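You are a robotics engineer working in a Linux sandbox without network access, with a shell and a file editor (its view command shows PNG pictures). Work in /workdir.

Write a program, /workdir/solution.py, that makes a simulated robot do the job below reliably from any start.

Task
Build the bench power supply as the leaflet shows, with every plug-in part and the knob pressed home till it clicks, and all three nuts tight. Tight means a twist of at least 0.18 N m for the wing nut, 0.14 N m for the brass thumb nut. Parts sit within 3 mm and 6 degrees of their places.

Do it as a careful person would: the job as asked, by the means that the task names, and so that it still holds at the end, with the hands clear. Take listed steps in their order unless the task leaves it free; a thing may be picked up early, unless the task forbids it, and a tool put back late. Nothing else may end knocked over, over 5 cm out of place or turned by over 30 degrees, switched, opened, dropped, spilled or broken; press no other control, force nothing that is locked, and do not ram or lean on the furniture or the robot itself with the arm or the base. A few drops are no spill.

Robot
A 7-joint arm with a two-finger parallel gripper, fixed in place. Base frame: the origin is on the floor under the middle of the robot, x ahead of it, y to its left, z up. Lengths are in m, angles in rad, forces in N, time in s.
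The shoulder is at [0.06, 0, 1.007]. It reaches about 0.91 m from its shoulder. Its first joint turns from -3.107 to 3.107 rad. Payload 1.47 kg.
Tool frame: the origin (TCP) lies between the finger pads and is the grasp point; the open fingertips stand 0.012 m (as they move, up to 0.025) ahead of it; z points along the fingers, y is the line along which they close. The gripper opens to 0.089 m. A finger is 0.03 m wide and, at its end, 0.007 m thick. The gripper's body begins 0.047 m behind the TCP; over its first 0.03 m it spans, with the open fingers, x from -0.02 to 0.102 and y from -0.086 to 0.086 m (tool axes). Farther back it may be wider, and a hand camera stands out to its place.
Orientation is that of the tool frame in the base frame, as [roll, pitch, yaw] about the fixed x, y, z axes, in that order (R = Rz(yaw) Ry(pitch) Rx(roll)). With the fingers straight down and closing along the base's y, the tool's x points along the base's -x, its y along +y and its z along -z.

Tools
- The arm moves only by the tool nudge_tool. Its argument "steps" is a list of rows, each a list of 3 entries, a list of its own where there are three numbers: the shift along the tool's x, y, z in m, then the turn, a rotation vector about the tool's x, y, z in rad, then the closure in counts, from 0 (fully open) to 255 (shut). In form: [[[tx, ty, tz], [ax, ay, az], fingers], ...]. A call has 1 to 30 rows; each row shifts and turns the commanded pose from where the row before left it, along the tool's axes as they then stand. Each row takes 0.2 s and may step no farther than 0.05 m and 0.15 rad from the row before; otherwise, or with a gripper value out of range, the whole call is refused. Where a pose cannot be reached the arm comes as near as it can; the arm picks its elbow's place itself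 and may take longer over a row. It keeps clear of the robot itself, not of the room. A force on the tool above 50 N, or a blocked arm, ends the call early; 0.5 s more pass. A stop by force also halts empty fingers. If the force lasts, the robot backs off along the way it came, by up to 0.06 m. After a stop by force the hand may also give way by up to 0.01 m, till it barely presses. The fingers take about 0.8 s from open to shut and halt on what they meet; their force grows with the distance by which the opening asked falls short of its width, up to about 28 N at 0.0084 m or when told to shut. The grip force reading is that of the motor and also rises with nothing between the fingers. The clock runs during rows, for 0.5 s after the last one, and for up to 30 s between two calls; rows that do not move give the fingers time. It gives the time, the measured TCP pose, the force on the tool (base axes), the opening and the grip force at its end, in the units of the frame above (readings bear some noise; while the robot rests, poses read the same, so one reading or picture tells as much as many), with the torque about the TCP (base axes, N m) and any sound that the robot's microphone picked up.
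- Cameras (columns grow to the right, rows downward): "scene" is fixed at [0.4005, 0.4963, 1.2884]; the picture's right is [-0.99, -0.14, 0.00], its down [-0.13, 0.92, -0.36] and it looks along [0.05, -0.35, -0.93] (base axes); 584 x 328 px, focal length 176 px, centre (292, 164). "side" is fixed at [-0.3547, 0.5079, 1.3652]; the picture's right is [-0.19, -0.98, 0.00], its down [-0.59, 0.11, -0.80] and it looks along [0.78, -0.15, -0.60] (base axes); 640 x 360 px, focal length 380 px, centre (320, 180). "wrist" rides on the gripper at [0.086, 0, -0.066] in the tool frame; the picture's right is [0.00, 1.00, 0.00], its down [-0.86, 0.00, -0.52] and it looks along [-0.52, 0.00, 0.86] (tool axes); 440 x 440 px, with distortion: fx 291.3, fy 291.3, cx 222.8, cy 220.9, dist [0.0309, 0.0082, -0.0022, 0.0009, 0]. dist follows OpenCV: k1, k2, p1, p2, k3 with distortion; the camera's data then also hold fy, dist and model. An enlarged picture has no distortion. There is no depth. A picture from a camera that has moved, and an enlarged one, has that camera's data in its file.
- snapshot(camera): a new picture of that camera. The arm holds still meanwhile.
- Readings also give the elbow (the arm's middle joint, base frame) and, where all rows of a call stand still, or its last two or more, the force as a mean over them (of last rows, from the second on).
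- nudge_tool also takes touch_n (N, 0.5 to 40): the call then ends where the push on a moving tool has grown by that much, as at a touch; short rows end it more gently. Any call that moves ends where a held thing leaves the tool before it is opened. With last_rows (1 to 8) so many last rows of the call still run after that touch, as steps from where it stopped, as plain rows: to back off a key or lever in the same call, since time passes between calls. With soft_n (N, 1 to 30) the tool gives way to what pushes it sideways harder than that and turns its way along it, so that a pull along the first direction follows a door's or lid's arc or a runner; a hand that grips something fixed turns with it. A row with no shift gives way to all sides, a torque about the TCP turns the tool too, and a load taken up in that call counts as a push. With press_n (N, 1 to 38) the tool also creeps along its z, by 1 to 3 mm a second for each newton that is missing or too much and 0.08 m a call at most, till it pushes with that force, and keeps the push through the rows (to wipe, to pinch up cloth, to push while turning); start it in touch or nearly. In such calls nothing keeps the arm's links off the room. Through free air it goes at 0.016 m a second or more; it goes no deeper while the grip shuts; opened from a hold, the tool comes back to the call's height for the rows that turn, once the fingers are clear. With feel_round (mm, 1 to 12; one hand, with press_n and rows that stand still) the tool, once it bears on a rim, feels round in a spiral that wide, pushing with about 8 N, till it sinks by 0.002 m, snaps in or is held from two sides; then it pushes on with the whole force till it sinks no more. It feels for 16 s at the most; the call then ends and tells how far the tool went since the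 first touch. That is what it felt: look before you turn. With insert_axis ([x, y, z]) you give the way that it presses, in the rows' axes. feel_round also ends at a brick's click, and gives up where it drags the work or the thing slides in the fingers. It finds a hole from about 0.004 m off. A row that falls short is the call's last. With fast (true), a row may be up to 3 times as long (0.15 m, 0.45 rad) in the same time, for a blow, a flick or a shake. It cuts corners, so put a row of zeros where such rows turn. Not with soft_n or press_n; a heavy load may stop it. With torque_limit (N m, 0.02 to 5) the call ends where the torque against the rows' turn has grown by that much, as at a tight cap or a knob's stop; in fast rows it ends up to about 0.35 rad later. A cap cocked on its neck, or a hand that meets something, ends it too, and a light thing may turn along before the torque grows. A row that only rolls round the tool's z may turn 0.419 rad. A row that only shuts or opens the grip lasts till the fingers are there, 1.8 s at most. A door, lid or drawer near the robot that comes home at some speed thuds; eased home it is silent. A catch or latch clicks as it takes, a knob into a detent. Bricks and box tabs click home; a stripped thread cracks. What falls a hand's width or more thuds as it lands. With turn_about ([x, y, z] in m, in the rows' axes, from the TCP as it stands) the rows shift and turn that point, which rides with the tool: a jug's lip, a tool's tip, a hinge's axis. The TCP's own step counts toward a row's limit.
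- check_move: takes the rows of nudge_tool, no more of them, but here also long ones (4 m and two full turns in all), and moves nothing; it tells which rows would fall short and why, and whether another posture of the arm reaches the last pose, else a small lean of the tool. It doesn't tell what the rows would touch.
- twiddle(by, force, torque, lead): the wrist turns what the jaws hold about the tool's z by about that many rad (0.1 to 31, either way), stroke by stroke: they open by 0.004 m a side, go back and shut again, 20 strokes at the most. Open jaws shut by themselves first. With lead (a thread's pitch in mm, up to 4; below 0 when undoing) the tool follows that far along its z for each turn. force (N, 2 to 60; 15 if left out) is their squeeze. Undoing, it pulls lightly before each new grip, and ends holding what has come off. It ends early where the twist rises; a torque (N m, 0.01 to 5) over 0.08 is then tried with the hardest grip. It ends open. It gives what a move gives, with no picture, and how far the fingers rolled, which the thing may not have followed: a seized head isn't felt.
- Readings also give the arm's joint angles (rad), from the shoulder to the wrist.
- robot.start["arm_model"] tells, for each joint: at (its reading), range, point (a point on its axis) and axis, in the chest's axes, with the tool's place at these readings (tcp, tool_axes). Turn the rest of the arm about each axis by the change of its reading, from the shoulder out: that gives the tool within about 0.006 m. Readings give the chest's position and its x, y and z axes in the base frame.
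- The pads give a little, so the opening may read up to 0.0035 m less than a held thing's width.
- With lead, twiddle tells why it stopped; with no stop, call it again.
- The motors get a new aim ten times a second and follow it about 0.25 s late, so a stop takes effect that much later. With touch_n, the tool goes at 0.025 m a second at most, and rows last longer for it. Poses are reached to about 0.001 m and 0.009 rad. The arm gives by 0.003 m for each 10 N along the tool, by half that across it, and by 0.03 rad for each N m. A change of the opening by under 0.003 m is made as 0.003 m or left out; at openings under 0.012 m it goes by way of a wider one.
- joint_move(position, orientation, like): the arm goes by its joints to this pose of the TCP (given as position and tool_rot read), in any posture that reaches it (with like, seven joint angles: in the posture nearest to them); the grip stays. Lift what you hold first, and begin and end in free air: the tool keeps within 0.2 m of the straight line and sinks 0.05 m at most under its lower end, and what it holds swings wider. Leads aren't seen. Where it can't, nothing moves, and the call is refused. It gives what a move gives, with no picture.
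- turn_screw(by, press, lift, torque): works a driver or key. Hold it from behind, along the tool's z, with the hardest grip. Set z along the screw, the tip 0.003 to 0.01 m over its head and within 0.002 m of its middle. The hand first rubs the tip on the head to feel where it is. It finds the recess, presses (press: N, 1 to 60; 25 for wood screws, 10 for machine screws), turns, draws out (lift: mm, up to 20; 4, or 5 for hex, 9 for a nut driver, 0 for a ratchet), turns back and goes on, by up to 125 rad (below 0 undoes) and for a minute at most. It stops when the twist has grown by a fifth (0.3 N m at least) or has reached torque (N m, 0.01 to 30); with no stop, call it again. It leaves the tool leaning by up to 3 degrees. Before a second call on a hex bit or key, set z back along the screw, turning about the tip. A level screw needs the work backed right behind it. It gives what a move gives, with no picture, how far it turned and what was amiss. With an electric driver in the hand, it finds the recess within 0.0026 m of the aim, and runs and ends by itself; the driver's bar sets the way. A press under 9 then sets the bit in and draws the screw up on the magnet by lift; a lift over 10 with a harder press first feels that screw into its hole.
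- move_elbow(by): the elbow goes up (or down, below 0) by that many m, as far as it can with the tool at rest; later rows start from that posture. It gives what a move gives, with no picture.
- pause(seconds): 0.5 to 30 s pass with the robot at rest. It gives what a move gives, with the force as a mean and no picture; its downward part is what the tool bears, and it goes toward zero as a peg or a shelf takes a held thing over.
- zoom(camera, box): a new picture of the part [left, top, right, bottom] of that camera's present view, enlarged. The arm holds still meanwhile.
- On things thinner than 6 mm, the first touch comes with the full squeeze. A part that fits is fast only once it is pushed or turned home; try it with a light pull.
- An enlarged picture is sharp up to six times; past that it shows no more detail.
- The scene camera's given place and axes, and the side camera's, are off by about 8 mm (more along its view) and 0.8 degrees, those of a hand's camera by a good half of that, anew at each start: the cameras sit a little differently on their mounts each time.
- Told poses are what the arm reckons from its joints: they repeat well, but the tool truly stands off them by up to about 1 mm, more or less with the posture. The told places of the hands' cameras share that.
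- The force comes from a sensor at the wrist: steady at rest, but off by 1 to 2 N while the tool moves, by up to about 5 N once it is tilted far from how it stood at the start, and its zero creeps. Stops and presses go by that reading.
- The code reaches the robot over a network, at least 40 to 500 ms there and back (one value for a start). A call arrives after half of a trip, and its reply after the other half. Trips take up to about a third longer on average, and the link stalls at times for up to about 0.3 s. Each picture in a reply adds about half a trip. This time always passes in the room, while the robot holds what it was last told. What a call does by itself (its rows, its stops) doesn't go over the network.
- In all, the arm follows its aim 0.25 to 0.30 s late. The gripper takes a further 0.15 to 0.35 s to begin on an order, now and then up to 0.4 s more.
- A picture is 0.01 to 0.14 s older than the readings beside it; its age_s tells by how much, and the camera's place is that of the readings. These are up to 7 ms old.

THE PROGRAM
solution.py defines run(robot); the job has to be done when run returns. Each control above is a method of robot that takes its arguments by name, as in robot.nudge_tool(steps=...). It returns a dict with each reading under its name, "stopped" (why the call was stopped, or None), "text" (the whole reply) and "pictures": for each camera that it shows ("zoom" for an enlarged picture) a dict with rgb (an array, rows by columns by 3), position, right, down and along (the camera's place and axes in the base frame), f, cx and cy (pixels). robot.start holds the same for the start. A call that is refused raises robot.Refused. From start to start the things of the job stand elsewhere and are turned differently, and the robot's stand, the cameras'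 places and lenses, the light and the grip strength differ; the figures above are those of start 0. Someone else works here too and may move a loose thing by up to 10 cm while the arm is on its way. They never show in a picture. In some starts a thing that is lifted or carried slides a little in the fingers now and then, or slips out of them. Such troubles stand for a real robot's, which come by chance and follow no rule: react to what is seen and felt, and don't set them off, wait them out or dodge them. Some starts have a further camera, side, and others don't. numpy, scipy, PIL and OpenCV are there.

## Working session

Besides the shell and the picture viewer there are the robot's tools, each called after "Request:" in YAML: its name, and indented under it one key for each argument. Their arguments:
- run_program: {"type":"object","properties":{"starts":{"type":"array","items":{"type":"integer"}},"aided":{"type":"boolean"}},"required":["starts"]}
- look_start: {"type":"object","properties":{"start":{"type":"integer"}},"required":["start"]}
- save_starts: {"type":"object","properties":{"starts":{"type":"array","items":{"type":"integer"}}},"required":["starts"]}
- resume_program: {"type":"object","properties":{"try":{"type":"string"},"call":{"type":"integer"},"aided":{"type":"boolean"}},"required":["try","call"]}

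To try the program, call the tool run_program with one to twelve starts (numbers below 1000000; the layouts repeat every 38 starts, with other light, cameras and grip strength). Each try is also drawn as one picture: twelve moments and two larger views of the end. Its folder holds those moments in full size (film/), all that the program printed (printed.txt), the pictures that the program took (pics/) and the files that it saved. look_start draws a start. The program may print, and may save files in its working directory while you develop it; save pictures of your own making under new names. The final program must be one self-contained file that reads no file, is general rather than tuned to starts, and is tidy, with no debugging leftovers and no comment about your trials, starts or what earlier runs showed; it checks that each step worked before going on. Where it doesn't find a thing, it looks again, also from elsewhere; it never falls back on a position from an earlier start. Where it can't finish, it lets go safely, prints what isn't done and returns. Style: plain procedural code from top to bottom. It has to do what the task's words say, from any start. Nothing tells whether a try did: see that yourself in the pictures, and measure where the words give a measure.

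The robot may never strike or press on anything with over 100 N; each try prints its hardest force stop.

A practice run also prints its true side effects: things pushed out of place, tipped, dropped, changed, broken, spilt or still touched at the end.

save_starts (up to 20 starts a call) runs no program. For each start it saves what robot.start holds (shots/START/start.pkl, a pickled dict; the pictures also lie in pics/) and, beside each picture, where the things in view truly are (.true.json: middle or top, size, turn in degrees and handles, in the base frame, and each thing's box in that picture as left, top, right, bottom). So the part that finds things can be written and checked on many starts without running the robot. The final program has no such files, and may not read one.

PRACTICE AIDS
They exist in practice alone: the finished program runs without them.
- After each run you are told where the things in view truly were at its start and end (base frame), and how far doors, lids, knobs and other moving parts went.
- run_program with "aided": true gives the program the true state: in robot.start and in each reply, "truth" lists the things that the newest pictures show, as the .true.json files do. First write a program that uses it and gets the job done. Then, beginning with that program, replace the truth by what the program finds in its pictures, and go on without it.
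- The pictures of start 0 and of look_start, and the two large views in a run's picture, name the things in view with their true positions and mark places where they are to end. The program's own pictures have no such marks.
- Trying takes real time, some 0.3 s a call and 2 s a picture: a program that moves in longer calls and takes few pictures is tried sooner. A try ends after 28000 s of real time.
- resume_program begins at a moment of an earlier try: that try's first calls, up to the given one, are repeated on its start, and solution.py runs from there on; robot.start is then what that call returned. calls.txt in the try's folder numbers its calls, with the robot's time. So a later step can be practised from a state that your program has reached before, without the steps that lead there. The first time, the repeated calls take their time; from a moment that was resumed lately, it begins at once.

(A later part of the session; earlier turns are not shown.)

```bash
cd /workdir && python final.py && sed -n 1,420p solution.py
```

```text
2334 lines; longest 119 ; over 120: 0
"""Builds the bench power supply as its leaflet shows.

The hand's camera finds the board, is calibrated on it, and surveys the plate. Each part is then
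looked at closely, taken, turned upright if need be, checked in the fingers and lowered onto its stud
or into its socket. Plugs are pressed till they click, nuts are turned till the wrist feels enough
twist, and the other parts are checked by eye. After any setback the part is sought anew.

Lengths are in mm and poses are 4 x 4 matrices in the bench frame: its origin is on the plate, under
the meter panel's rests, with x to the right, y toward the leaflet and z up.
"""
from contextlib import suppress

import cv2
import numpy as np
from scipy.spatial.transform import Rotation

UP = np.array([0.0, 0.0, 1.0])
OPEN = 89.0


# ---------------------------------------------------------------- poses

def unit(v):
    v = np.asarray(v, float)
    return v / np.maximum(np.linalg.norm(v, axis=-1, keepdims=True), 1e-12)


def lattice(xs, ys, zs):
    return np.stack(np.meshgrid(xs, ys, zs), -1).reshape(-1, 3).astype(float)


def turn(axis, degrees):
    return Rotation.from_rotvec(unit(axis) * np.radians(degrees)).as_matrix()


def frame(position=(0, 0, 0), axes=np.eye(3)):
    pose = np.eye(4)
    pose[:3, :3], pose[:3, 3] = axes, position
    return pose


def inverse(pose):
    return frame(-pose[:3, :3].T @ pose[:3, 3], pose[:3, :3].T)


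def apply(pose, points):
    return np.asarray(points, float) @ pose[:3, :3].T + pose[:3, 3]


def shifted(pose, offset):
    return frame(offset) @ pose


def raised(pose, height):
    return shifted(pose, UP * height)


def twist(step):
    """The pose made by a shift (mm) and a rotation vector (rad)."""
    return frame(step[:3], Rotation.from_rotvec(step[3:]).as_matrix())


def rotation_vector(axes):
    return Rotation.from_matrix(axes[:3, :3]).as_rotvec()


def degrees_between(a, b):
    return np.degrees(np.arccos(np.clip(unit(a) @ unit(b), -1, 1)))


def swing(a, b):
    """The shortest rotation that takes direction a to direction b."""
    return turn(np.cross(a, b), degrees_between(a, b))


# ---------------------------------------------------------------- shapes

def prism(low, high, colour, fillet=0.0):
    """A convex solid between two rings of corners."""
    low, high = np.array(low, float), np.array(high, float)
    middle = (low.mean(0) + high.mean(0)) / 2
    sides = np.cross(np.roll(low, -1, 0) - low, high - low)
    cap = np.cross(low[1] - low[0], low[2] - low[1])
    normals = unit(np.vstack([sides, cap, cap]))
    anchors = np.vstack([low, low[0], high[0]])
    normals *= np.sign(np.sum(normals * (anchors - middle), 1))[:, None]
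    return dict(low=low, high=high, normals=normals, offsets=np.sum(normals * anchors, 1),
                colour=colour, fillet=fillet)


def box(x, y, z, colour, fillet=0.0, at=(0, 0)):
    """A box of x by y, from z[0] up to z[1]."""
    ring = np.array([[-x, -y], [x, -y], [x, y], [-x, y]]) / 2 + at
    return prism(np.c_[ring, [z[0]] * 4], np.c_[ring, [z[1]] * 4], colour, fillet)


def rod(diameter, z, colour, fillet=0.0, at=(0, 0), top=None, sides=28):
    """A cylinder, or a cone's stump if its top has another diameter."""
    angles = (np.arange(sides) + 0.5) * 2 * np.pi / sides
    ring = np.c_[np.cos(angles), np.sin(angles)] / 2
    return prism(np.c_[ring * diameter + at, [z[0]] * sides],
                 np.c_[ring * (top or diameter) + at, [z[1]] * sides], colour, fillet)


def moved(solids, pose):
    return [dict(s, low=apply(pose, s['low']), high=apply(pose, s['high']), normals=s['normals'] @ pose[:3, :3].T,
                 offsets=s['offsets'] + s['normals'] @ (pose[:3, 3] @ pose[:3, :3])) for s in solids]


def inside(solids, points, margin=0.0):
    found = np.zeros(len(points), bool)
    for s in solids:
        found |= (s['normals'] @ np.transpose(points) - s['offsets'][:, None]).max(0) < margin
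    return found


def hidden(solids, points, eye):
    """Which points have one of the solids between them and the eye."""
    rays = eye - points
    found = np.zeros(len(points), bool)
    for s in solids:
        room = s['offsets'][:, None] - 0.05 - s['normals'] @ points.T
        rate = s['normals'] @ rays.T
        reach = room / np.where(np.abs(rate) < 1e-9, 1e-9, rate)
        enter = np.where(rate < 0, reach, 0.0).max(0)
        leave = np.where(rate >= 0, reach, 1.0).min(0)
        found |= np.maximum(enter, 0.0) < np.minimum(leave, 1.0)
    return found


def edge_samples(solids, spacing):
    """Rows of point, direction, the two faces' normals, fillet, length and offset along all edges."""
    rows = []
    for s in solids:
        low, high, normals, n = s['low'], s['high'], s['normals'], len(s['low'])
        for i in range(n):
            j = (i + 1) % n
            for a, b, other in ((low[i], low[j], n), (high[i], high[j], n + 1),
                                (low[i], high[i], (i - 1) % n)):
                length = np.linalg.norm(b - a)
                count = max(1, int(length / spacing + 0.37))
                if length > 0.3:
                    rest = np.r_[(b - a) / length, normals[i], normals[other], s['fillet'],
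                                 length / count, 0, 0, 0]
                    rows += [np.r_[a + (b - a) * (k + 0.5) / count, rest] for k in range(count)]
    rows = np.array(rows)
    return rows[~inside(solids, rows[:, :3], -0.1)]


def face_samples(solids, spacing):
    """Points on the outside of the solids, with their normals times their areas and colours."""
    points, areas, colours = [], [], []
    for s in solids:
        low, high, n = s['low'], s['high'], len(s['low'])
        quads = [(low[i], low[(i + 1) % n], high[(i + 1) % n], high[i], i) for i in range(n)]
        for ring, face in ((low, n), (high, n + 1)):
            quads += [(ring[i], ring[i + 1], ring[n - 2 - i], ring[n - 1 - i], face)
                      for i in range(n // 2 - 1)]
        for a, b, c, d, face in quads:
            whole = np.linalg.norm(np.cross(c - a, d - b)) / 2
            count = max(1, round(whole / spacing ** 2))
            order = np.arange(count)[:, None]
            u, v = (order + 0.5) / count, ((order + len(points)) * 0.618034) % 1
            u, v = (u, v) if np.linalg.norm(b - a) > np.linalg.norm(d - a) else (v, u)
            area = whole / count
            points.append((a + (b - a) * u) * (1 - v) + (d + (c - d) * u) * v)
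            areas += [s['normals'][face] * area] * len(u)
            colours += [s['colour']] * len(u)
    points, areas, colours = np.vstack(points), np.array(areas), np.array(colours)
    outer = ~inside(solids, points + 0.02 * unit(areas))
    return points[outer], areas[outer], colours[outer]


# ---------------------------------------------------------------- the kit and the bench
# A part's frame has its origin in the middle of the face it sits on, and its axes as mounted.

def pins(x, y, places):
    return [box(x, y, (-6, 0), 'steel', at=place) for place in places]


def hole(diameter, z, at=(0, 0), colour='hole'):
    return rod(diameter, (z - 0.05, z + 0.05), colour, at=at, sides=16)


def relay(colour):
    return [box(21, 28, (0, 5), 'black', 0.8), box(21, 28, (5, 34), colour, 1.0),
            box(12.4, 4, (34, 34.8), 'black', at=(0, 9)),
            *pins(5, 1.6, [(-5, 7), (5, 7)]), *pins(1.6, 5.6, [(0, -7)])]


def fuse(colour):
    return [box(29, 9, (0, 19), colour, 0.7), box(29, 10.2, (19, 22), colour, 0.5),
            *pins(8, 1.6, [(-8.5, 0), (8.5, 0)])]


def wing(side):
    ring = [(5, 2.3), (8.9, 2.3), (16, 10.3), (16, 16.7), (10, 16.7), (5, 8.2)]
    return prism([(side * x, -1.5, z) for x, z in ring], [(side * x, 1.5, z) for x, z in ring],
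                 'steel')


def kind(solids, colour, symmetry, grips, **more):
    """symmetry: like turns about z (0 if round). grips: closing axis, width, z from and to,
    half breadth of the face that the pads meet, and its x and y if it is off the middle.
    prongs: for a grip's width, the points that a pad has to cover all at once.
    dig: how far the fingertips may bear on what a thin part lies on."""
    return dict(dict(solids=solids, colour=colour, symmetry=symmetry, grips=grips, holders=[],
                     spins=symmetry == 0, reversible=False, tilts=[], squeeze=OPEN, slack=4.0, dig=0.0,
                     prongs={}, spacing=1.2, sole=()), **more)


RELAY_GRIPS = [('y', 28, 0, 34, 10.5), ('x', 21, 0, 34, 14), ('z', 40.4, 14.2, 14.2, 2)]
FUSE_GRIPS = [('y', 10.2, 0, 22, 14.5), ('x', 29, 0, 22, 4.5), ('z', 28, 8, 8, 1, 7, 0), ('z', 28, 8, 8, 1, -7, 0)]
KINDS = {
    'rubber pad': kind([rod(54, (0, 2.6), 'rubber', 0.4, sides=32), hole(7, 2.6), hole(7, 0)],
                       'rubber', 0, [('x', 54, 0, 2.6, 0)], reversible=True, squeeze=4.0, dig=2.5),
    'transformer': kind([rod(50.2, (0, 4), 'copper', top=58.2, sides=32),
                         rod(58.2, (4, 24), 'copper', sides=32),
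                         rod(58.2, (24, 28), 'copper', top=50.2, sides=32),
                         rod(28, (-0.05, 28.05), 'core')],
                        'copper', 0, [('x', 58.2, 4, 24, 0), ('z', 28, 14, 14, 25)],
                        reversible=True),
    'clamp disc': kind([rod(48, (0, 2), 'black', sides=32), rod(47.4, (2, 6), 'steel', 0.3, sides=32),
                        hole(7, 6), hole(7, 0)], 'steel', 0, [('x', 48, 0, 6, 0)]),
    'wing nut': kind([rod(13.6, (0, 8.5), 'steel', 0.5), hole(6.5, 0), hole(6.5, 8.5),
                      wing(-1), wing(1)],
                     'steel', 2, [('y', 3, 13, 16.7, 13), ('z', 16.7, 8.3, 8.3, 2),
                                  ('x', 31.6, 10.3, 16.7, 0, 0, -1.5), ('y', 13.6, 0, 8.5, 0),
                                  ('z', 8.5, 4.2, 4.2, 4)],
                     spins=True, prongs={16.7: [(-11, 0, 16.7), (11, 0, 16.7)]}),
    'capacitor': kind([rod(22.8, (0, 1.1), 'blue', top=25), rod(25, (1.1, 2), 'blue'),
                       rod(25.04, (2, 6.1), 'steel'), rod(25, (6.1, 30.8), 'blue'),
                       rod(25.04, (30.8, 35), 'yellow'), rod(25, (35, 41), 'blue'),
                       rod(25, (41, 42), 'blue', top=23), rod(19.7, (42, 42.3), 'steel')],
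                      'blue', 0, [('x', 25, 2, 41, 0), ('z', 42.3, 21, 21, 9)]),
    'rectifier': kind([box(28, 28, (0, 11), 'black', 0.8), box(28, 28, (11, 14), 'steel'),
                       *[box(1.6, 28, (14, 30), 'steel', at=(x, 0))
                         for x in np.linspace(-13.2, 13.2, 6)],
                       *pins(6, 1.6, [(-8, -8), (8, -8), (-8, 8), (8, 8)])],
                      'steel', 2, [('x', 28, 0, 30, 14), ('y', 28, 0, 30, 14), ('z', 36, 12, 12, 7)]),
    'terminal block': kind([box(13, 31, (0, 23), 'green', 0.7),
                            *pins(2, 2, [(0, -10), (0, 0), (0, 10)]),
                            *[rod(5.6, (23, 23.3), 'steel', at=(0, y), sides=12) for y in (-10, 0, 10)]],
                           'green', 2, [('x', 13, 0, 23, 15.5), ('y', 31, 0, 23, 6.5), ('z', 29.3, 8.6, 8.6, 1)],
                           holders=[(345, 30)]),
    'regulator card': kind([box(12, 60, (0, 10), 'black', 0.3),
                            box(1.6, 58, (10, 52.2), 'card', at=(-4, 0)),
                            box(9.2, 26, (18.3, 50.8), 'black', 0.3, at=(1.4, 13.9)),
                            *[box(7.3, 9, (39.3, 49.1), 'blue', 0.7, at=(0.45, y)) for y in (-8.1, -20.1)],
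                            box(7.3, 9, (20.3, 30), 'yellow', 0.7, at=(0.45, -15)),
                            *pins(1.6, 17, [(0, 14)]), *pins(1.6, 27, [(0, -13)])],
                           'card', 1, [('x', 10.8, 22, 50.8, 8, 0.6, 7), ('y', 60, 0, 10, 5),
                                       ('y', 51.5, 39.3, 49.1, 3.6, 0.5, 1.15), ('y', 58, 10, 52.2, 0.8, -4, 0)],
                           holders=[(345, 130)]),
    'orange relay': kind(relay('orange'), 'orange', 1, RELAY_GRIPS, slack=6.8),
    'white relay': kind(relay('white'), 'white', 1, RELAY_GRIPS, slack=6.8),
    'purple relay': kind(relay('purple'), 'purple', 1, RELAY_GRIPS, slack=6.8),
    'red fuse': kind(fuse('red'), 'red', 2, FUSE_GRIPS, slack=6.8, holders=[(-200, 90), (-200, 145)]),
    'yellow fuse': kind(fuse('yellow'), 'yellow', 2, FUSE_GRIPS, slack=6.8, holders=[(-200, 90), (-200, 145)]),
    'spacer': kind([rod(14, (0, 35), 'white', 0.7), hole(5.8, 0), hole(5.8, 35)], 'white', 0,
                   [('x', 14, 0, 35, 0), ('z', 35, 17.5, 17.5, 5)], reversible=True),
    'meter panel': kind([box(180, 40, (0, 6), 'black'), box(52, 28, (6, 13), 'white', 0.5, at=(-22, 0)),
                         box(44, 20, (13, 13.05), 'display', at=(-22, 0)),
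                         rod(11.6, (6, 8), 'steel', at=(34, 0), sides=12),
                         rod(6, (8, 17.3), 'steel', 0.7, at=(34, 0), sides=16),
                         hole(6.3, 6, (-75, 0)), hole(6.3, 6, (75, 0))],
                        'display', 1, [('y', 40, 0, 6, 20)], mark=(-22, 0, 13),
                        spacing=2.5, sole=lattice(np.arange(-84, 85, 4), [-12, 12], [0])),
    'knob': kind([rod(22.1, (0, 10.5), 'red'), rod(22.1, (10.5, 14.5), 'red'),
                  rod(22.1, (14.5, 17), 'red', top=19), hole(6.5, 0)],
                 'red', 0, [('x', 22.1, 0, 15, 0), ('z', 17, 8.5, 8.5, 8)]),
    'thumb nut': kind([rod(13.1, (0, 2.9), 'brass'), rod(18.3, (2.9, 3.4), 'brass', top=19.4),
                       rod(19.4, (3.4, 12.5), 'brass'), rod(19.4, (12.5, 13), 'brass', top=18.3),
                       hole(6.8, 0), hole(5.6, 13)],
                      'brass', 0, [('x', 19.8, 3, 12, 0), ('z', 13, 6.5, 6.5, 5)], tilts=[(0, 0.78, 0.62)]),
}

# The leaflet's steps in their order: the part, its seat, how it is fixed, and how far above its
# seat it meets its stud or socket.
LEAFLET = [
    ('rubber pad', (-97, 209, 12), 'slide', 45), ('transformer', (-97, 209, 14.6), 'slide', 42.4),
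    ('clamp disc', (-97, 209, 42.6), 'slide', 14.4), ('wing nut', (-97, 209, 48.6), 'screw', 8.4),
    ('capacitor', (20, 216, 12), 'plug', 12.2), ('capacitor', (64, 216, 12), 'plug', 12.2),
    ('rectifier', (-30, 216, 20), 'plug', 8),
    ('terminal block', (116, 132, 20), 'plug', 8), ('regulator card', (114, 206, 20), 'plug', 8),
    ('orange relay', (-12, 158, 20), 'plug', 8), ('white relay', (26, 158, 20), 'plug', 8),
    ('purple relay', (64, 158, 20), 'plug', 8),
    ('yellow fuse', (-62, 144, 20), 'plug', 8), ('red fuse', (-108, 144, 20), 'plug', 8),
    ('spacer', (-75, 100, 12), 'slide', 47), ('spacer', (75, 100, 12), 'slide', 47),
    ('meter panel', (0, 100, 47), 'slide', 12),
    ('thumb nut', (-75, 100, 53), 'screw', 6), ('thumb nut', (75, 100, 53), 'screw', 6),
    ('knob', (34, 100, 55), 'plug', 9.3),
]

BOARD_MIDDLE = np.array([0.0, 162.3, 12.0])
SOCKETS = [
    *[box(26.8, 33.8, (12, 28), 'black', at=(x, 158)) for x in (-12, 26, 64)],
    *[box(34.8, 14.8, (12, 28), 'black', at=(x, 144)) for x in (-108, -62)],
    box(33.8, 33.8, (12, 28), 'ivory', at=(-30, 216)),
    box(17.9, 65.9, (12, 28), 'ivory', at=(114, 206)),
    box(18.8, 36.8, (12, 28), 'card', at=(116, 132)),
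    *[rod(31.2, (12, 24.2), 'mirror', at=(x, 216)) for x in (20, 64)],
    *[hole(28.7, 24.2, (x, 216), 'mirror') for x in (20, 64)],
    *[rod(4.9, (12, 59), 'mirror', 1.0, at=(x, 100), sides=12) for x in (-75, 75)],
    rod(5.9, (12, 57), 'mirror', 1.0, at=(-97, 209), sides=12),
]
BOARD = [box(268, 170, (0, 10), 'steel', at=BOARD_MIDDLE[:2]),
         box(262, 164, (10, 12), 'board', at=BOARD_MIDDLE[:2])]
HOLDERS = [
    *[box(27, 34, (0, 8), 'black', at=(x, 215)) for x in (200, 260, 320)],
    *[box(35, 15, (0, 8), 'black', at=(-200, y)) for y in (90, 145)],
    box(19, 37, (0, 8), 'black', at=(345, 30)), box(34, 34, (0, 8), 'black', at=(-265, 210)),
    box(18, 66, (0, 8), 'black', at=(345, 130)),
]
RESTS = [
    *[box(20, 8, (0, 6), 'wood', at=(x, y)) for x in (-124, 124) for y in (73, 251.5)],
    *[box(8, 20, (0, 6), 'wood', at=(x, y)) for x in (-139, 139) for y in (86, 238.5)],
    *[rod(5.5, (0, 10), 'wood', at=(x, 69), sides=8) for x in (187, 241)],
    *[rod(30, (0, 10), 'wood', at=(-340, y)) for y in (30, 210)],
    *[rod(5.5, (10, 18), 'wood', at=(-340, y), sides=8) for y in (30, 210)],
    *[box(12.4, 36, (0, 10), 'wood', at=(x, 0)) for x in (-50, 50)],
]
DESK_TOP = -11.0
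GROUND = [box(1310, 600, (-30, DESK_TOP - 0.1), 'wood', at=(211, 218)),
          box(872, 590, (-20, DESK_TOP), 'mat', at=(-2, 217)),
          box(792, 305, (DESK_TOP, -0.1), 'wood', at=(0, 108.5)),
          box(786, 299, (-1, 0), 'plate', at=(0, 108.5))]
FURNITURE = [
    prism([(-214, 277, -11), (214, 277, -11), (214, 430, -11), (-214, 430, -11)],
          [(-214, 423, 255), (214, 423, 255), (214, 430, 255), (-214, 430, 255)], 'any'),
    box(296, 230, (-11, 80), 'any', at=(378, 392)),
    box(210, 210, (-11, 82), 'any', at=(-333, 407)),
    box(190, 215, (-11, 28), 'any', at=(600, 100)), box(300, 300, (-11, 36), 'any', at=(572, -237)),
    box(240, 260, (-11, 150), 'any', at=(600, -240)), box(1400, 40, (-11, 900), 'any', at=(100, 530)),
]


def make_shape(solids, spacing, samples=450, sole=()):
    """Solids with samples of their edges and of their coloured faces. The sole holds further
    points on which a long shape may rest."""
    corners = np.vstack([np.vstack([s['low'], s['high']]) for s in solids])
    middle = (corners.min(0) + corners.max(0)) / 2
    area = np.linalg.norm(face_samples(solids, 5)[1], axis=1).sum()
    points, areas, colours = face_samples(solids, np.sqrt(area / samples))
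    shown = np.isin(colours, MATERIALS) & ~inside(solids, points + 4.2 * unit(areas))
    edges = edge_samples(solids, spacing)
    hull = np.vstack([edges[::len(edges) // 90 + 1, :3], corners[::len(corners) // 70 + 1], *sole])
    return dict(solids=solids, edges=edges, corners=corners, middle=middle,
                radius=np.linalg.norm(corners - middle, axis=1).max(),
                hull=hull, body=hull[hull[:, 2] > -0.1],
                faces=(points[shown].astype('f4'), areas[shown].astype('f4'),
                       np.array([MATERIALS.index(c) for c in colours[shown]])))


def make_parts():
    """One record for each part of the leaflet; its pose is None until it has been found."""
    shapes = {name: {**info, **make_shape(info['solids'], info['spacing'], sole=info['sole'])}
              for name, info in KINDS.items()}
    return [dict(name=name, shape=shapes[name], seat=frame(seat), fixing=fixing, entry=entry,
                 pose=None, last=np.zeros(3), failed=[], misfits=[], shifts=0, misses=0, searches=0,
                 sought=False, placed=False, done=False)
            for name, seat, fixing, entry in LEAFLET]


def middle_of(part):
    return apply(part['pose'], part['shape']['middle'])


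def lose(part, place):
    """Notes that the part is no longer known to be anywhere, and where it was last."""
    part.update(pose=None, last=place, placed=False, sought=False)


def solids_of(parts):
    return [s for p in parts if p['pose'] is not None for s in moved(p['shape']['solids'], p['pose'])]


def others(job, part=None):
    return [p for p in job['parts'] if p is not part and p is not job['held']]


def fixtures(job):
    return HOLDERS + RESTS + moved(BOARD + SOCKETS, job['board'])


# ---------------------------------------------------------------- the hand

LENS = frame((86.45, 0, -66.25), np.array([[0, 1, 0], [-0.8563, 0, -0.5165], [-0.5165, 0, 0.8563]]).T)


def tip_depth(gap):
    """How far the fingertips stand ahead of the TCP."""
    return 25.0 - 0.0108 * (gap / 2 - 9.8) ** 2


def finger_solids(gap):
    tip, solids = tip_depth(gap), []
    for side in (-1, 1):
        solids += [box(32, 8, (tip - 40, tip + 0.5), 'any', at=(0, side * (gap / 2 + 3.5))),
                   box(19, 8, (tip - 45, tip - 7), 'any', at=(0, side * (gap / 2 + 10.5))),
                   box(30, 45, (-80, tip - 39), 'any', at=(0, side * (gap / 2 + 24)))]
    return solids


def finger_points(width, gap):
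    """Points round the fingers as they close from this gap on a thing of this width."""
    tip = max(tip_depth(width), tip_depth(gap))
    pad = np.linspace(width / 2 + 0.7, gap / 2 + 7, 5)
    back = gap / 2 + np.array([10.5, 13.5])
    one = np.vstack([
        lattice(np.linspace(-13.5, 13.5, 10), pad, [tip]),
        lattice([-15.5, 15.5], pad, tip - np.array([2, 5, 8, 12, 16, 21, 27, 33, 39])),
        lattice([-7, -2, 2, 7], back, [tip - 8]),
        lattice([-8.5, 8.5], back, tip - np.array([11, 17, 24, 32])),
        *[lattice([-14, 0, 14], [gap / 2 + y], [tip - z])
          for y, z in ((10, 39), (17, 41), (23, 47), (30, 51), (37, 53), (44, 55))]])
    return np.vstack([one, one * [1, -1, 1]])


BODY_POINTS = np.vstack([
```

```bash
cd /workdir && sed -n 420,900p solution.py
```

```text
BODY_POINTS = np.vstack([
    lattice(np.linspace(-23, 23, 5), np.linspace(-48, 48, 9), [-47]),
    *[lattice([-x, x], np.linspace(-48, 48, 9), [z]) for x, z in ((27, -62), (30, -80), (36, -115))],
    lattice([-54, -42], [-18, -6, 6, 18], [-79, -100, -121]),
    *[lattice([x], [-12, 0, 12], [z])
      for x, z in ((74, -76), (84, -67), (94, -61), (101, -72), (108, -83), (60, -92), (48, -102))],
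    *[lattice([50 * np.cos(a)], [50 * np.sin(a)], [-150, -190]) for a in np.arange(12) * np.pi / 6]])
SIGHT_POINTS = LENS[:3, 3] + np.linspace(0.1, 0.85, 16)[:, None] * ((0, 0, 14) - LENS[:3, 3])


# ---------------------------------------------------------------- room to move

MAP_CORNER = np.array([-620.0, -300.0])
MAP_SIZE = (860, 1340)
MARGINS = (0.7, 1.5, 3.0, 5.0)


def draw_heights(heights, solids):
    for s in solids:
        corners = np.vstack([s['low'], s['high']])[:, :2] - MAP_CORNER
        x0, y0 = np.maximum(np.floor(corners.min(0)).astype(int), 0)
        x1, y1 = np.minimum(np.ceil(corners.max(0)).astype(int) + 1, MAP_SIZE[::-1])
        if x1 <= x0 or y1 <= y0:
            continue
        x, y = np.meshgrid(np.arange(x0, x1) + MAP_CORNER[0], np.arange(y0, y1) + MAP_CORNER[1])
        top, bottom = np.full(x.shape, 1e4), np.full(x.shape, -1e4)
        for (nx, ny, nz), offset in zip(s['normals'], s['offsets']):
            level = (offset + 0.3 * np.hypot(nx, ny) - nx * x - ny * y) / (nz if abs(nz) > 1e-6 else 1e-6)
            top, bottom = (np.minimum(top, level), bottom) if nz >= -1e-6 else (top, np.maximum(bottom, level))
        patch = heights[y0:y1, x0:x1]
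        patch[:] = np.where(top >= bottom, np.maximum(patch, top), patch)
    return heights


def widen(heights, margin):
    reach = int(np.ceil(margin))
    x, y = np.meshgrid(*[np.arange(-reach, reach + 1)] * 2)
    return cv2.dilate(heights, (np.hypot(x, y) <= margin + 0.35).astype('u1'))


def height_maps(job, part=None):
    """The height of all things but this part and the held one, widened by each of the margins."""
    heights = draw_heights(job['ground'].copy(), fixtures(job) + solids_of(others(job, part)) + job['felt'])
    return {margin: widen(heights, margin) for margin in (*MARGINS, 9.0)}


def cell(x, y):
    left, front = (MAP_CORNER - 0.5).tolist()
    return (np.clip(y - front, 0, MAP_SIZE[0] - 1).astype('i4') * MAP_SIZE[1]
            + np.clip(x - left, 0, MAP_SIZE[1] - 1).astype('i4'))


def height_at(heights, points):
    return heights.take(cell(points[..., 0], points[..., 1]))


def headroom(heights, poses, points):
    """How far the points could sink, at each of the poses, before they touch."""
    x, y, z = (np.asarray(poses, 'f4')[..., i, :] @ np.vstack([points.T, np.ones(len(points))]).astype('f4')
               for i in range(3))
    return (z - heights.take(cell(x, y))).min(-1)


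# ---------------------------------------------------------------- fitting a shape to edges

def project(view, points):
    """Pixels and depths of points of the bench frame."""
    local = (points - view['camera'][:3, 3]) @ view['camera'][:3, :3]
    depth = np.maximum(local[..., 2], 1.0)
    return local[..., :2] * (view['f'] / depth)[..., None] + view['centre'], depth


def within(view, pixels, border=0):
    height, width = view['rgb'].shape[:2]
    return ((pixels >= border) & (pixels <= np.array([width, height]) - 1 - border)).all(-1)


def blurred(picture, blur=0.7):
    return cv2.GaussianBlur(picture.astype('f4'), (0, 0), blur)


def colours_along(view, lines, blur):
    """The picture's colours at the pixels of these lines."""
    pixels = np.clip(lines, 0, np.array(view['rgb'].shape[1::-1]) - 1).astype('f4')
    (left, top), (right, bottom) = (np.maximum(ends, 0).astype(int)
                                    for ends in (pixels.min((0, 1)) - 5, pixels.max((0, 1)) + 7))
    patch = blurred(view['rgb'][top:bottom, left:right], blur)
    return cv2.remap(patch, pixels - np.array([left, top], 'f4'), None, cv2.INTER_LINEAR,
                     borderMode=cv2.BORDER_REPLICATE)


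def outline(shape, pose, view, screens=()):
    """The shape's edge points that the view sees: indices, places in the shape's frame."""
    rows = shape['edges']
    eye = apply(inverse(pose), view['camera'][:3, 3])
    rays = unit(eye - rows[:, :3])
    first, second, fillet = rows[:, 6:9], rows[:, 9:12], rows[:, 12:13]
    facing_a, facing_b = np.sum(rays * first, 1), np.sum(rays * second, 1)
    bend = np.sum(first * second, 1)
    rim = facing_a * facing_b < 0
    crease = (np.minimum(facing_a, facing_b) > 0.12) & (bend < 0.85)
    end_on = np.abs(np.sum(rays * rows[:, 3:6], 1)) > 0.97
    outward = unit(np.cross(rows[:, 3:6], rays))
    outward *= np.sign(np.sum(outward * (first + second), 1))[:, None]
    outward[~rim] = unit(first + second)[~rim]
    points = rows[:, :3] + rows[:, 14:17] + fillet * (outward - (first + second) / (1 + bend)[:, None])
    seen = np.where((rim | crease) & ~end_on)[0]
    seen = seen[within(view, project(view, apply(pose, points[seen]))[0], 4)]
    seen = seen[~hidden(shape['solids'], rows[seen, :3], eye)]
    seen = seen[~hidden(screens, apply(pose, rows[seen, :3]), view['camera'][:3, 3])]
    return seen, points[seen]


def match_edges(shape, pose, view, reach, screens=()):
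    """For each edge point, the nearest clear edge of the picture within reach (mm)."""
    seen, points = outline(shape, pose, view, screens)
    if len(seen) == 0:
        return None
    pixels, depth = project(view, apply(pose, points))
    ahead = project(view, apply(pose, points + shape['edges'][seen, 3:6]))[0] - pixels
    scale = view['f'] / np.median(depth)
    along = unit(ahead)
    across = along[:, ::-1] * [-1, 1]
    span = max(2.5, reach * scale)
    pitch = max(0.7, span / 14)
    steps = np.arange(-int(span / pitch) - 2, int(span / pitch) + 3) * pitch
    line = pixels[:, None] + across[:, None] * steps[None, :, None]
    lines = np.vstack([line + along[:, None] * side for side in np.array([-1, 0, 1]) * max(1.2, 0.3 * scale)])
    profile = sum(np.split(colours_along(view, lines, 1.6 if pitch > 1.5 else 0.7), 3)) / 3
    slope = np.linalg.norm(profile[:, 2:] - profile[:, :-2], axis=2) / (2 * pitch)
    left, middle, right = slope[:, :-2], slope[:, 1:-1], slope[:, 2:]
    strength = middle / (middle + 6.0) * ((middle >= left) & (middle > right) & (middle > 1.5))
    best = np.argmax(strength * np.exp(-0.5 * (steps[2:-2] / (0.75 * span)) ** 2), 1)
    left, middle, right, strength = (a[np.arange(len(best)), best]
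                                     for a in (left, middle, right, strength))
    fraction = 0.5 * (left - right) / np.minimum(left - 2 * middle + right, -1e-6)
    offset = steps[2:-2][best] + np.clip(fraction, -0.5, 0.5) * pitch
    return dict(view=view, seen=seen, points=points, across=across, scale=scale,
                found=pixels + across * offset[:, None], strength=strength,
                length=shape['edges'][seen, 13] * np.linalg.norm(ahead, axis=1) / scale)


def misfit(match, pose):
    """How far (mm) the edges found lie beside the edges of the shape at this pose."""
    pixels = project(match['view'], apply(pose, match['points']))[0]
    return np.sum((pixels - match['found']) * match['across'], 1) / match['scale']


def solve(errors, weights, size, reach, prior):
    """Robust Gauss-Newton; prior(x) gives extra errors that are not down-weighted."""
    x = np.zeros(size)
    probes = np.eye(size) * 1e-5
    error, extra = errors(x), prior(x)
    slopes = np.array([errors(p) - error for p in probes]).T / 1e-5
    extra_slopes = np.array([prior(p) - extra for p in probes]).T / 1e-5
    for width in (1.0, 0.6, 0.4, 0.3, 0.25):
        w = weights / (1 + ((error + slopes @ x) / (width * reach)) ** 2) ** 2
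        x = -np.linalg.solve(slopes.T @ (slopes * w[:, None]) + extra_slopes.T @ extra_slopes,
                             slopes.T @ (w * error) + extra_slopes.T @ extra)
    return x


def fit_edges(shape, pose, views, reaches=(2.5, 1.5, 1.0, 0.6, 0.5), screens=(), belief=None):
    """Refines a pose; belief(pose) gives errors for what else is known about it."""
    damping = np.array([1, 1, 1, 10, 10, 10]) * 0.25
    for reach in reaches:
        matches = [match_edges(shape, pose, v, reach, [*screens, *v['screens']]) for v in views]
        matches = [m for m in matches if m]
        if not matches:
            break
        step = solve(
            lambda x: np.concatenate([misfit(m, pose @ twist(x)) for m in matches]),
            np.concatenate([m['strength'] * m['length'] for m in matches]), 6, reach,
            lambda x: np.r_[x * damping, belief(pose @ twist(x)) if belief else []])
        pose = pose @ twist(step)
    return pose


def edge_support(shape, pose, views, screens=()):
    """The length (mm) of the shape's edges that the views confirm, and the length in view."""
    confirmed = total = 0.0
    for view in views:
        m = match_edges(shape, pose, view, 0.6, [*screens, *view['screens']])
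        if m:
            near = np.exp(-0.5 * (misfit(m, pose) / max(0.3, 0.8 / m['scale'])) ** 2)
            confirmed += np.sum(m['length'] * near * np.minimum(1, m['strength'] / 0.4))
            total += m['length'].sum()
    return confirmed, total


def edge_share(shape, pose, views, screens=()):
    confirmed, length = edge_support(shape, pose, views, screens)
    return confirmed / (length + 1)


def as_seen(shape, pose, view):
    """The shape with its edges moved to where the view shows them; faint ones count for less."""
    match, rows = match_edges(shape, pose, view, 0.6, view['screens']), shape['edges'].copy()
    clear = match['strength'] > 0.3
    depth = project(view, apply(pose, match['points']))[1]
    offsets = -misfit(match, pose) * match['scale'] * depth / view['f'] * clear
    rows[match['seen'], 14:17] += offsets[:, None] * match['across'] @ view['camera'][:3, :2].T @ pose[:3, :3]
    rows[match['seen'][~clear], 13] *= 0.3
    return dict(shape, edges=rows)


def scan_edges(shape, poses, shifts, view, screens=()):
    """For each pose and each shift of it, how well the shape's outline lies on edges of the picture."""
    across, down = (cv2.Sobel(blurred(view['rgb']), -1, *order) / 8 for order in ((1, 0), (0, 1)))
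    slopes = [np.linalg.norm(across * np.cos(a) + down * np.sin(a), axis=2) for a in np.arange(8) * np.pi / 8]
    ridges = np.array([s / (s + 5) - cv2.GaussianBlur(s / (s + 5), (0, 0), 5) for s in slopes])
    scores = np.zeros((len(poses), len(shifts)))
    for row, pose in zip(scores, poses):
        seen, points = outline(shape, pose, view, [*screens, *view['screens']])
        seen, points = seen[::len(seen) // 160 + 1], points[::len(seen) // 160 + 1]
        ahead = np.subtract(*(project(view, apply(pose, points + k * shape['edges'][seen, 3:6]))[0] for k in (1, 0)))
        way = np.round(np.arctan2(-ahead[:, 0], ahead[:, 1]) * 8 / np.pi).astype(int) % 8
        length = shape['edges'][seen, 13] * np.linalg.norm(ahead, axis=1)
        pixels = (project(view, apply(pose, points) + shifts[:, None])[0] + 0.5).astype(int)
        x, y = np.moveaxis(np.clip(pixels, 0, np.array(ridges.shape[:0:-1]) - 1), 2, 0)
        row[:] = ridges[way, y, x] @ length / (length.sum() + 1)
    return scores


# ---------------------------------------------------------------- finding a shape by its colours

# How each material looks, from shade to gleam, in a picture where the plate is PLATE.
PLATE = np.array([125.0, 145.0, 165.0])
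LOOKS = {
    'plate': [(42, 48, 53), (125, 145, 165), (160, 184, 205)],
    'mat': [(42, 58, 46), (108, 152, 128), (135, 190, 158)],
    'wood': [(75, 56, 36), (200, 159, 109), (250, 208, 150)],
    'board': [(80, 48, 20), (197, 120, 46), (222, 133, 30), (150, 88, 22), (175, 112, 64), (235, 160, 98)],
    'black': [(48, 36, 26), (12, 11, 9), (50, 50, 50), (106, 103, 103)],
    'hole': [(10, 9, 7), (40, 36, 22), (100, 96, 88)],
    'core': [(110, 42, 5), (60, 18, 3), (18, 15, 13), (88, 84, 87)],
    'white': [(66, 67, 62), (130, 125, 110), (162, 158, 147), (255, 250, 244), (310, 310, 305)],
    'ivory': [(100, 70, 40), (147, 125, 90), (230, 225, 207), (290, 288, 275), (130, 125, 105)],
    'steel': [(45, 45, 42), (120, 112, 92), (190, 180, 160), (330, 330, 330), (200, 205, 210),
              (95, 110, 120), (50, 60, 62)],
    'red': [(65, 28, 29), (142, 38, 34), (255, 72, 60), (190, 78, 78), (255, 110, 105), (295, 190, 190)],
    'display': [(65, 28, 29), (142, 38, 34), (255, 72, 60), (255, 110, 105), (150, 70, 72), (165, 105, 112),
                (225, 135, 140), (215, 165, 175), (255, 250, 250)],
    'rubber': [(65, 28, 22), (188, 90, 76), (235, 130, 115)],
    'copper': [(79, 51, 41), (45, 24, 12), (95, 39, 9), (193, 87, 27), (260, 165, 95)],
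    'orange': [(85, 46, 30), (180, 104, 68), (150, 80, 32), (280, 165, 72), (300, 190, 95), (275, 220, 172),
               (250, 184, 132), (318, 166, 44), (287, 140, 21), (122, 53, 6)],
    'yellow': [(88, 74, 32), (230, 202, 110), (268, 243, 97), (305, 270, 155), (245, 236, 170),
               (240, 238, 138), (365, 293, 60), (232, 189, 50), (110, 88, 18)],
    'brass': [(48, 33, 8), (62, 62, 28), (90, 80, 38), (215, 162, 48), (250, 195, 66), (290, 260, 115),
              (330, 330, 270), (257, 241, 131), (293, 220, 67), (236, 160, 15)],
    'green': [(32, 54, 35), (60, 97, 63), (110, 198, 108), (120, 202, 128), (160, 240, 170)],
    'card': [(30, 48, 26), (55, 106, 69), (95, 155, 108), (120, 165, 138)],
    'blue': [(27, 41, 58), (43, 68, 105), (66, 108, 184), (90, 132, 208), (138, 175, 238)],
    'purple': [(36, 29, 47), (75, 57, 96), (156, 104, 200), (172, 106, 220), (175, 128, 215), (215, 170, 250)],
}
MATERIALS = list(LOOKS)
BACKGROUNDS = ('wood', 'mat', 'plate', 'board')


def likelihoods(gain):
    """For 32 levels of red, green and blue, the log-likelihood of each material, in tenths."""
    levels = lattice(*[np.arange(32) * 8 + 3.5] * 3)[:, [1, 0, 2]].T
    terms = np.vstack([levels, np.sum(levels ** 2, 0), np.ones(32 ** 3)]).astype('f4')
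    table = []
    for looks in LOOKS.values():
        chain = np.vstack([np.linspace(a, b, int(np.abs(np.subtract(a, b)).max() / 9) + 2)
                           for a, b in zip(looks, looks[1:])])
        chain = np.minimum(chain * gain, 252)
        spread = 5.5 + 0.03 * chain.max(1, keepdims=True)
        factors = np.c_[-2 * chain, np.ones(len(chain)), np.sum(chain ** 2, 1)] / spread ** 2
        table.append(-5 * (factors.astype('f4') @ terms).min(0))
    return np.clip(np.round(table), -80, 0).astype('i1')


def silhouette(view, solid):
    """The corners, in pixels, of as much of a solid as lies before the camera, or None."""
    corners = np.vstack([solid['low'], solid['high']])
    depth = (corners - view['camera'][:3, 3]) @ view['camera'][:3, 2] - 15
    front, back = depth > 0, depth <= 0
    if front.any():
        share = (depth[front, None] / (depth[front, None] - depth[back]))[..., None]
        cuts = corners[front, None] * (1 - share) + corners[back] * share
        pixels = project(view, np.vstack([corners[front], cuts.reshape(-1, 3)]))[0]
        if (pixels.max(0) > 0).all() and (pixels.min(0) < view['rgb'].shape[1::-1]).all():
            return cv2.convexHull(np.round(pixels).astype('i4'))
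    return None


def paint(view, picture, solids, value):
    for corners in (silhouette(view, solid) for solid in solids):
        if corners is not None:
            cv2.fillConvexPoly(picture, corners, value)
    return picture


def explain(view, explained, mask, colour):
    """Notes that this colour is to be expected in and round the mask."""
    at = np.flatnonzero(cv2.dilate(mask, np.ones((5, 5))))
    fits = view['table'][MATERIALS.index(colour), view['levels'].flat[at]] if colour in LOOKS else -10
    explained.flat[at] = np.maximum(explained.flat[at], fits)


def read_colours(job, view):
    """Sets the view's colour table, for the exposure that the bench's own surfaces show."""
    ground = np.full(view['rgb'].shape[:2], 255, 'u1')
    for solid in GROUND + moved(BOARD, job['board']):
        paint(view, ground, [solid], MATERIALS.index(solid['colour']))
    sight = np.zeros_like(ground)
    sight[1:-1, 1:-1] = 1
    paint(view, sight, view['screens'], 0)
    tone, ratios = blurred(view['rgb']), [np.ones(1)]
    for name in BACKGROUNDS:
        shown = tone[::3, ::3][(ground + 1)[::3, ::3] * sight[::3, ::3] == MATERIALS.index(name) + 1]
        ratio = shown / LOOKS[name][1] / job['cast']
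        ratios.append(ratio[ratio.max(1) < 1.3 * ratio.min(1), 1])
    gain = job['cast'] * np.median(np.concatenate(ratios))
    table, levels = likelihoods(gain), (tone.astype('u2') // 8) @ np.array([1024, 32, 1], 'u2')
    view.update(table=table, levels=levels, sight=sight,
                bare=np.where(ground == 255, -3, np.maximum(table.max(0) - 25, -40)[levels]))
    for name in BACKGROUNDS:
        explain(view, view['bare'], (ground == MATERIALS.index(name)).astype('u1'), name)


def expect(job, view, solids):
    """Sets, for each pixel, how well the bench and these solids explain it."""
    if 'table' not in view:
        read_colours(job, view)
    view['explained'] = view['bare'].copy()
    for colour in {s['colour'] for s in solids}:
        mask = paint(view, np.zeros_like(view['sight']), [s for s in solids if s['colour'] == colour], 1)
        if mask.any():
            explain(view, view['explained'], mask, colour)


def evidence(view, points, materials):
    """How much each point's pixel speaks for its material, and whether it is in sight."""
    pixels = project(view, points)[0] + 0.5
    height, width = view['levels'].shape
    at = (np.clip(pixels[..., 1], 0, height - 1).astype('i4') * width
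          + np.clip(pixels[..., 0], 0, width - 1).astype('i4'))
    fits = view['table'].take(view['levels'].take(at) + materials * np.int32(32 ** 3))
    return np.maximum(fits - view['explained'].take(at), -25) * np.float32(0.1), view['sight'].take(at)


def colour_scores(shape, poses, views):
    """The evidence over the shape's silhouette at each pose, and the silhouette's area (mm2)."""
    own_points, own_areas, materials = shape['faces']
    turned = np.swapaxes(poses[:, :3, :3], 1, 2).astype('f4')
    points, areas = own_points @ turned + poses[:, None, :3, 3].astype('f4'), own_areas @ turned
    score = area = count = 0.0
    for view in views:
        rays = view['camera'][:3, 3].astype('f4') - points
        facing = np.einsum('ijk,ijk->ij', areas, rays) * view['range'] ** 2
        facing /= np.linalg.norm(rays.mean(1, keepdims=True), axis=2) ** 3
        value, in_sight = evidence(view, points, materials)
        weight = np.maximum(facing, 0) * in_sight
        if len(poses) == 1:
            eye = apply(inverse(poses[0]), view['camera'][:3, 3])
            weight *= ~hidden(shape['solids'], own_points + 0.1 * unit(own_areas), eye)
        score, area, count = score + weight * value, area + weight, count + in_sight
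    count = np.maximum(count, 1)
    return np.sum(score / count, 1), np.sum(area / count, 1)


def jiggle(poses, centre, shifts, turns):
    """Copies of each pose, shifted at random and turned at random about the shape's centre."""
    random = np.random.default_rng(int(abs(poses.sum()) * 1e3))
    poses = np.repeat(poses[:, None], 24, 1)
    sizes = random.uniform(0.2, 1, (*poses.shape[:2], 1)) * (np.arange(24) > 0)[:, None]
    spin = Rotation.from_rotvec((random.normal(size=(*poses.shape[:2], 3)) * sizes
                                 * np.radians(turns)).reshape(-1, 3)).as_matrix()
    pivots = poses[..., :3, :3] @ centre + poses[..., :3, 3]
    poses[..., :3, :3] = spin.reshape(*poses.shape[:2], 3, 3) @ poses[..., :3, :3]
    poses[..., :3, 3] = (pivots + random.normal(size=pivots.shape) * sizes * shifts
                         - poses[..., :3, :3] @ centre)
    return poses


def climb(poses, centre, score, shifts, turns, rounds=12):
    """Random hill climbing from each of the poses."""
    for size in np.geomspace(1, 0.2, rounds):
        tries = jiggle(poses, centre, np.multiply(shifts, size), np.multiply(turns, size))
        scores = score(tries.reshape(-1, 4, 4)).reshape(len(poses), -1)
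        poses = tries[np.arange(len(poses)), scores.argmax(1)]
    return poses, scores.max(1)


def resting_turns(shape):
    """One rotation for each side that the shape can rest on, the upright one first."""
    ups = [(0, 0, 1), (0, 0, -1), (0, 1, 0), (1, 0, 0), (0, -1, 0), (-1, 0, 0)]
    ups = ups[:{0: 3, 1: 6, 2: 4}[shape['symmetry']]]
    turns = [np.eye(3), turn((1, 0, 0), 180), *[swing(up, UP) for up in ups[2:]]]
    return turns[:1] + turns[2:] if shape['reversible'] else turns


def likely_places(shape, views, floor, low, high):
    """Up to four places within the bounds where the shape's main colour is seen."""
    xs, ys = np.arange(low[0], high[0], 2.0), np.arange(low[1], high[1], 2.0)
    grid = lattice(xs, ys, [0])
    grid[:, 2] = height_at(floor[0], grid) + min(shape['radius'] / 2, 14)
    total, count = np.zeros(len(grid)), 0.5
    for view in views:
        value, in_sight = evidence(view, grid, MATERIALS.index(shape['colour']))
        total, count = total + np.maximum(value, -0.3) * in_sight, count + in_sight
    heat = cv2.GaussianBlur((total / count).reshape(len(ys), len(xs)), (0, 0), min(shape['radius'] / 5, 6))
    peaks = np.flatnonzero((heat == cv2.dilate(heat, np.ones((13, 13)))) & (heat > max(0.1, 0.3 * heat.max())))
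    return grid[peaks[np.argsort(-heat.flat[peaks])[:4]]]


def seeing(views, point):
    return [v for v in views if within(v, project(v, point)[0], -30)
            and not hidden(FURNITURE, point[None], v['camera'][:3, 3])]


def resting_scores(shape, poses, views, floor):
    """The colour evidence, less a penalty for sinking into the floor or floating over it."""
    gap = np.maximum(-headroom(floor[0], poses, shape['body']), headroom(floor[1], poses, shape['hull']))
    return colour_scores(shape, poses, views)[0] - np.maximum(gap - 1, 0) * shape['radius'] * 2


def flat_poses(shape, place, views, floor):
    """The likely poses of a shape that lies flat near a place, as score, side and pose."""
    def score(poses):
        return resting_scores(shape, poses, views, floor)

    starts, sides, mark = [], [], np.array(shape.get('mark', shape['middle']))
    for side, rest in enumerate(resting_turns(shape) + [swing(up, UP) for up in shape['tilts']]):
        yaws = range(0, 360, 20) if shape['symmetry'] or abs(rest[2, 2]) < 0.9 else [0]
        poses = np.array([frame(place + (x, y, 0), turn(UP, yaw) @ rest) @ frame(-mark)
                          for yaw in yaws for x in (-6, 0, 6) for y in (-6, 0, 6)])
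        poses[:, 2, 3] -= headroom(floor[0], poses, shape['body'])
        scores = score(poses).reshape(len(yaws), 9)
        best = scores.max(1)
        peaks = np.flatnonzero((best >= np.roll(best, 1)) & (best >= np.roll(best, -1)))
        for i in sorted(peaks, key=lambda i: -best[i])[:4]:
            starts.append(poses[9 * i + scores[i].argmax()])
            sides.append(side)
    poses, scores = climb(np.array(starts), mark, score, 3.0, (0, 0, 10), 7)
    return list(zip(scores, sides, poses))


def in_holder(pose):
    return pose[2, 2] > 0.95 and inside(HOLDERS, apply(pose, [(0, 0, -4)])).any()


def bearing_points(shape, pose):
    """The points that a shape may rest on; in a holder its pins bear nothing."""
    return shape['body' if in_holder(pose) else 'hull']


def at_rest(shape, pose, floor, flat):
    """A belief that the shape stays on what is under it, and with the same side up if it is flat."""
    points = bearing_points(shape, pose)
    under = height_at(floor[0], apply(pose, points))

    def belief(other):
        gap = (apply(other, points)[:, 2] - under).min()
        return np.r_[3 * gap / np.hypot(1, gap / 6), (other[2, :3] - pose[2, :3]) * 1000 * flat]
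    return belief


def merit(shape, pose, views, screens, flat=True):
    """Colour and edge evidence for a pose, as shares of what could be had, and in all."""
    score, area = np.ravel(colour_scores(shape, pose[None], views))
    confirmed, length = edge_support(shape, pose, views, screens)
    colour, edges = score / (area + 1) / 2.5, confirmed / (length + 1)
    size = min(area, 3300) ** 0.5 * (confirmed / len(views)) ** 0.25
    return dict(pose=pose, colour=colour, edges=edges, flat=flat, glimpsed=length < 2 * shape['radius'],
                total=size * (colour + 0.3) * (edges if flat else edges - 0.045))


def refine(shape, start, views, floor, screens, flat):
    """The pose that a rough one leads to, lying flat or leaning."""
    def score(poses):
        return resting_scores(shape, poses, views, floor)

    pose = climb(start[None], shape['middle'], score, 2.0, (0, 0, 4) if flat else 5, 7)[0][0]
    pose = fit_edges(shape, pose, views, (1.8, 1.2, 0.9, 0.7) if flat else (3, 2.2, 1.6, 1.2, 0.9, 0.7),
                     screens, at_rest(shape, pose, floor, flat))
    return merit(shape, pose, views, screens, flat)
```

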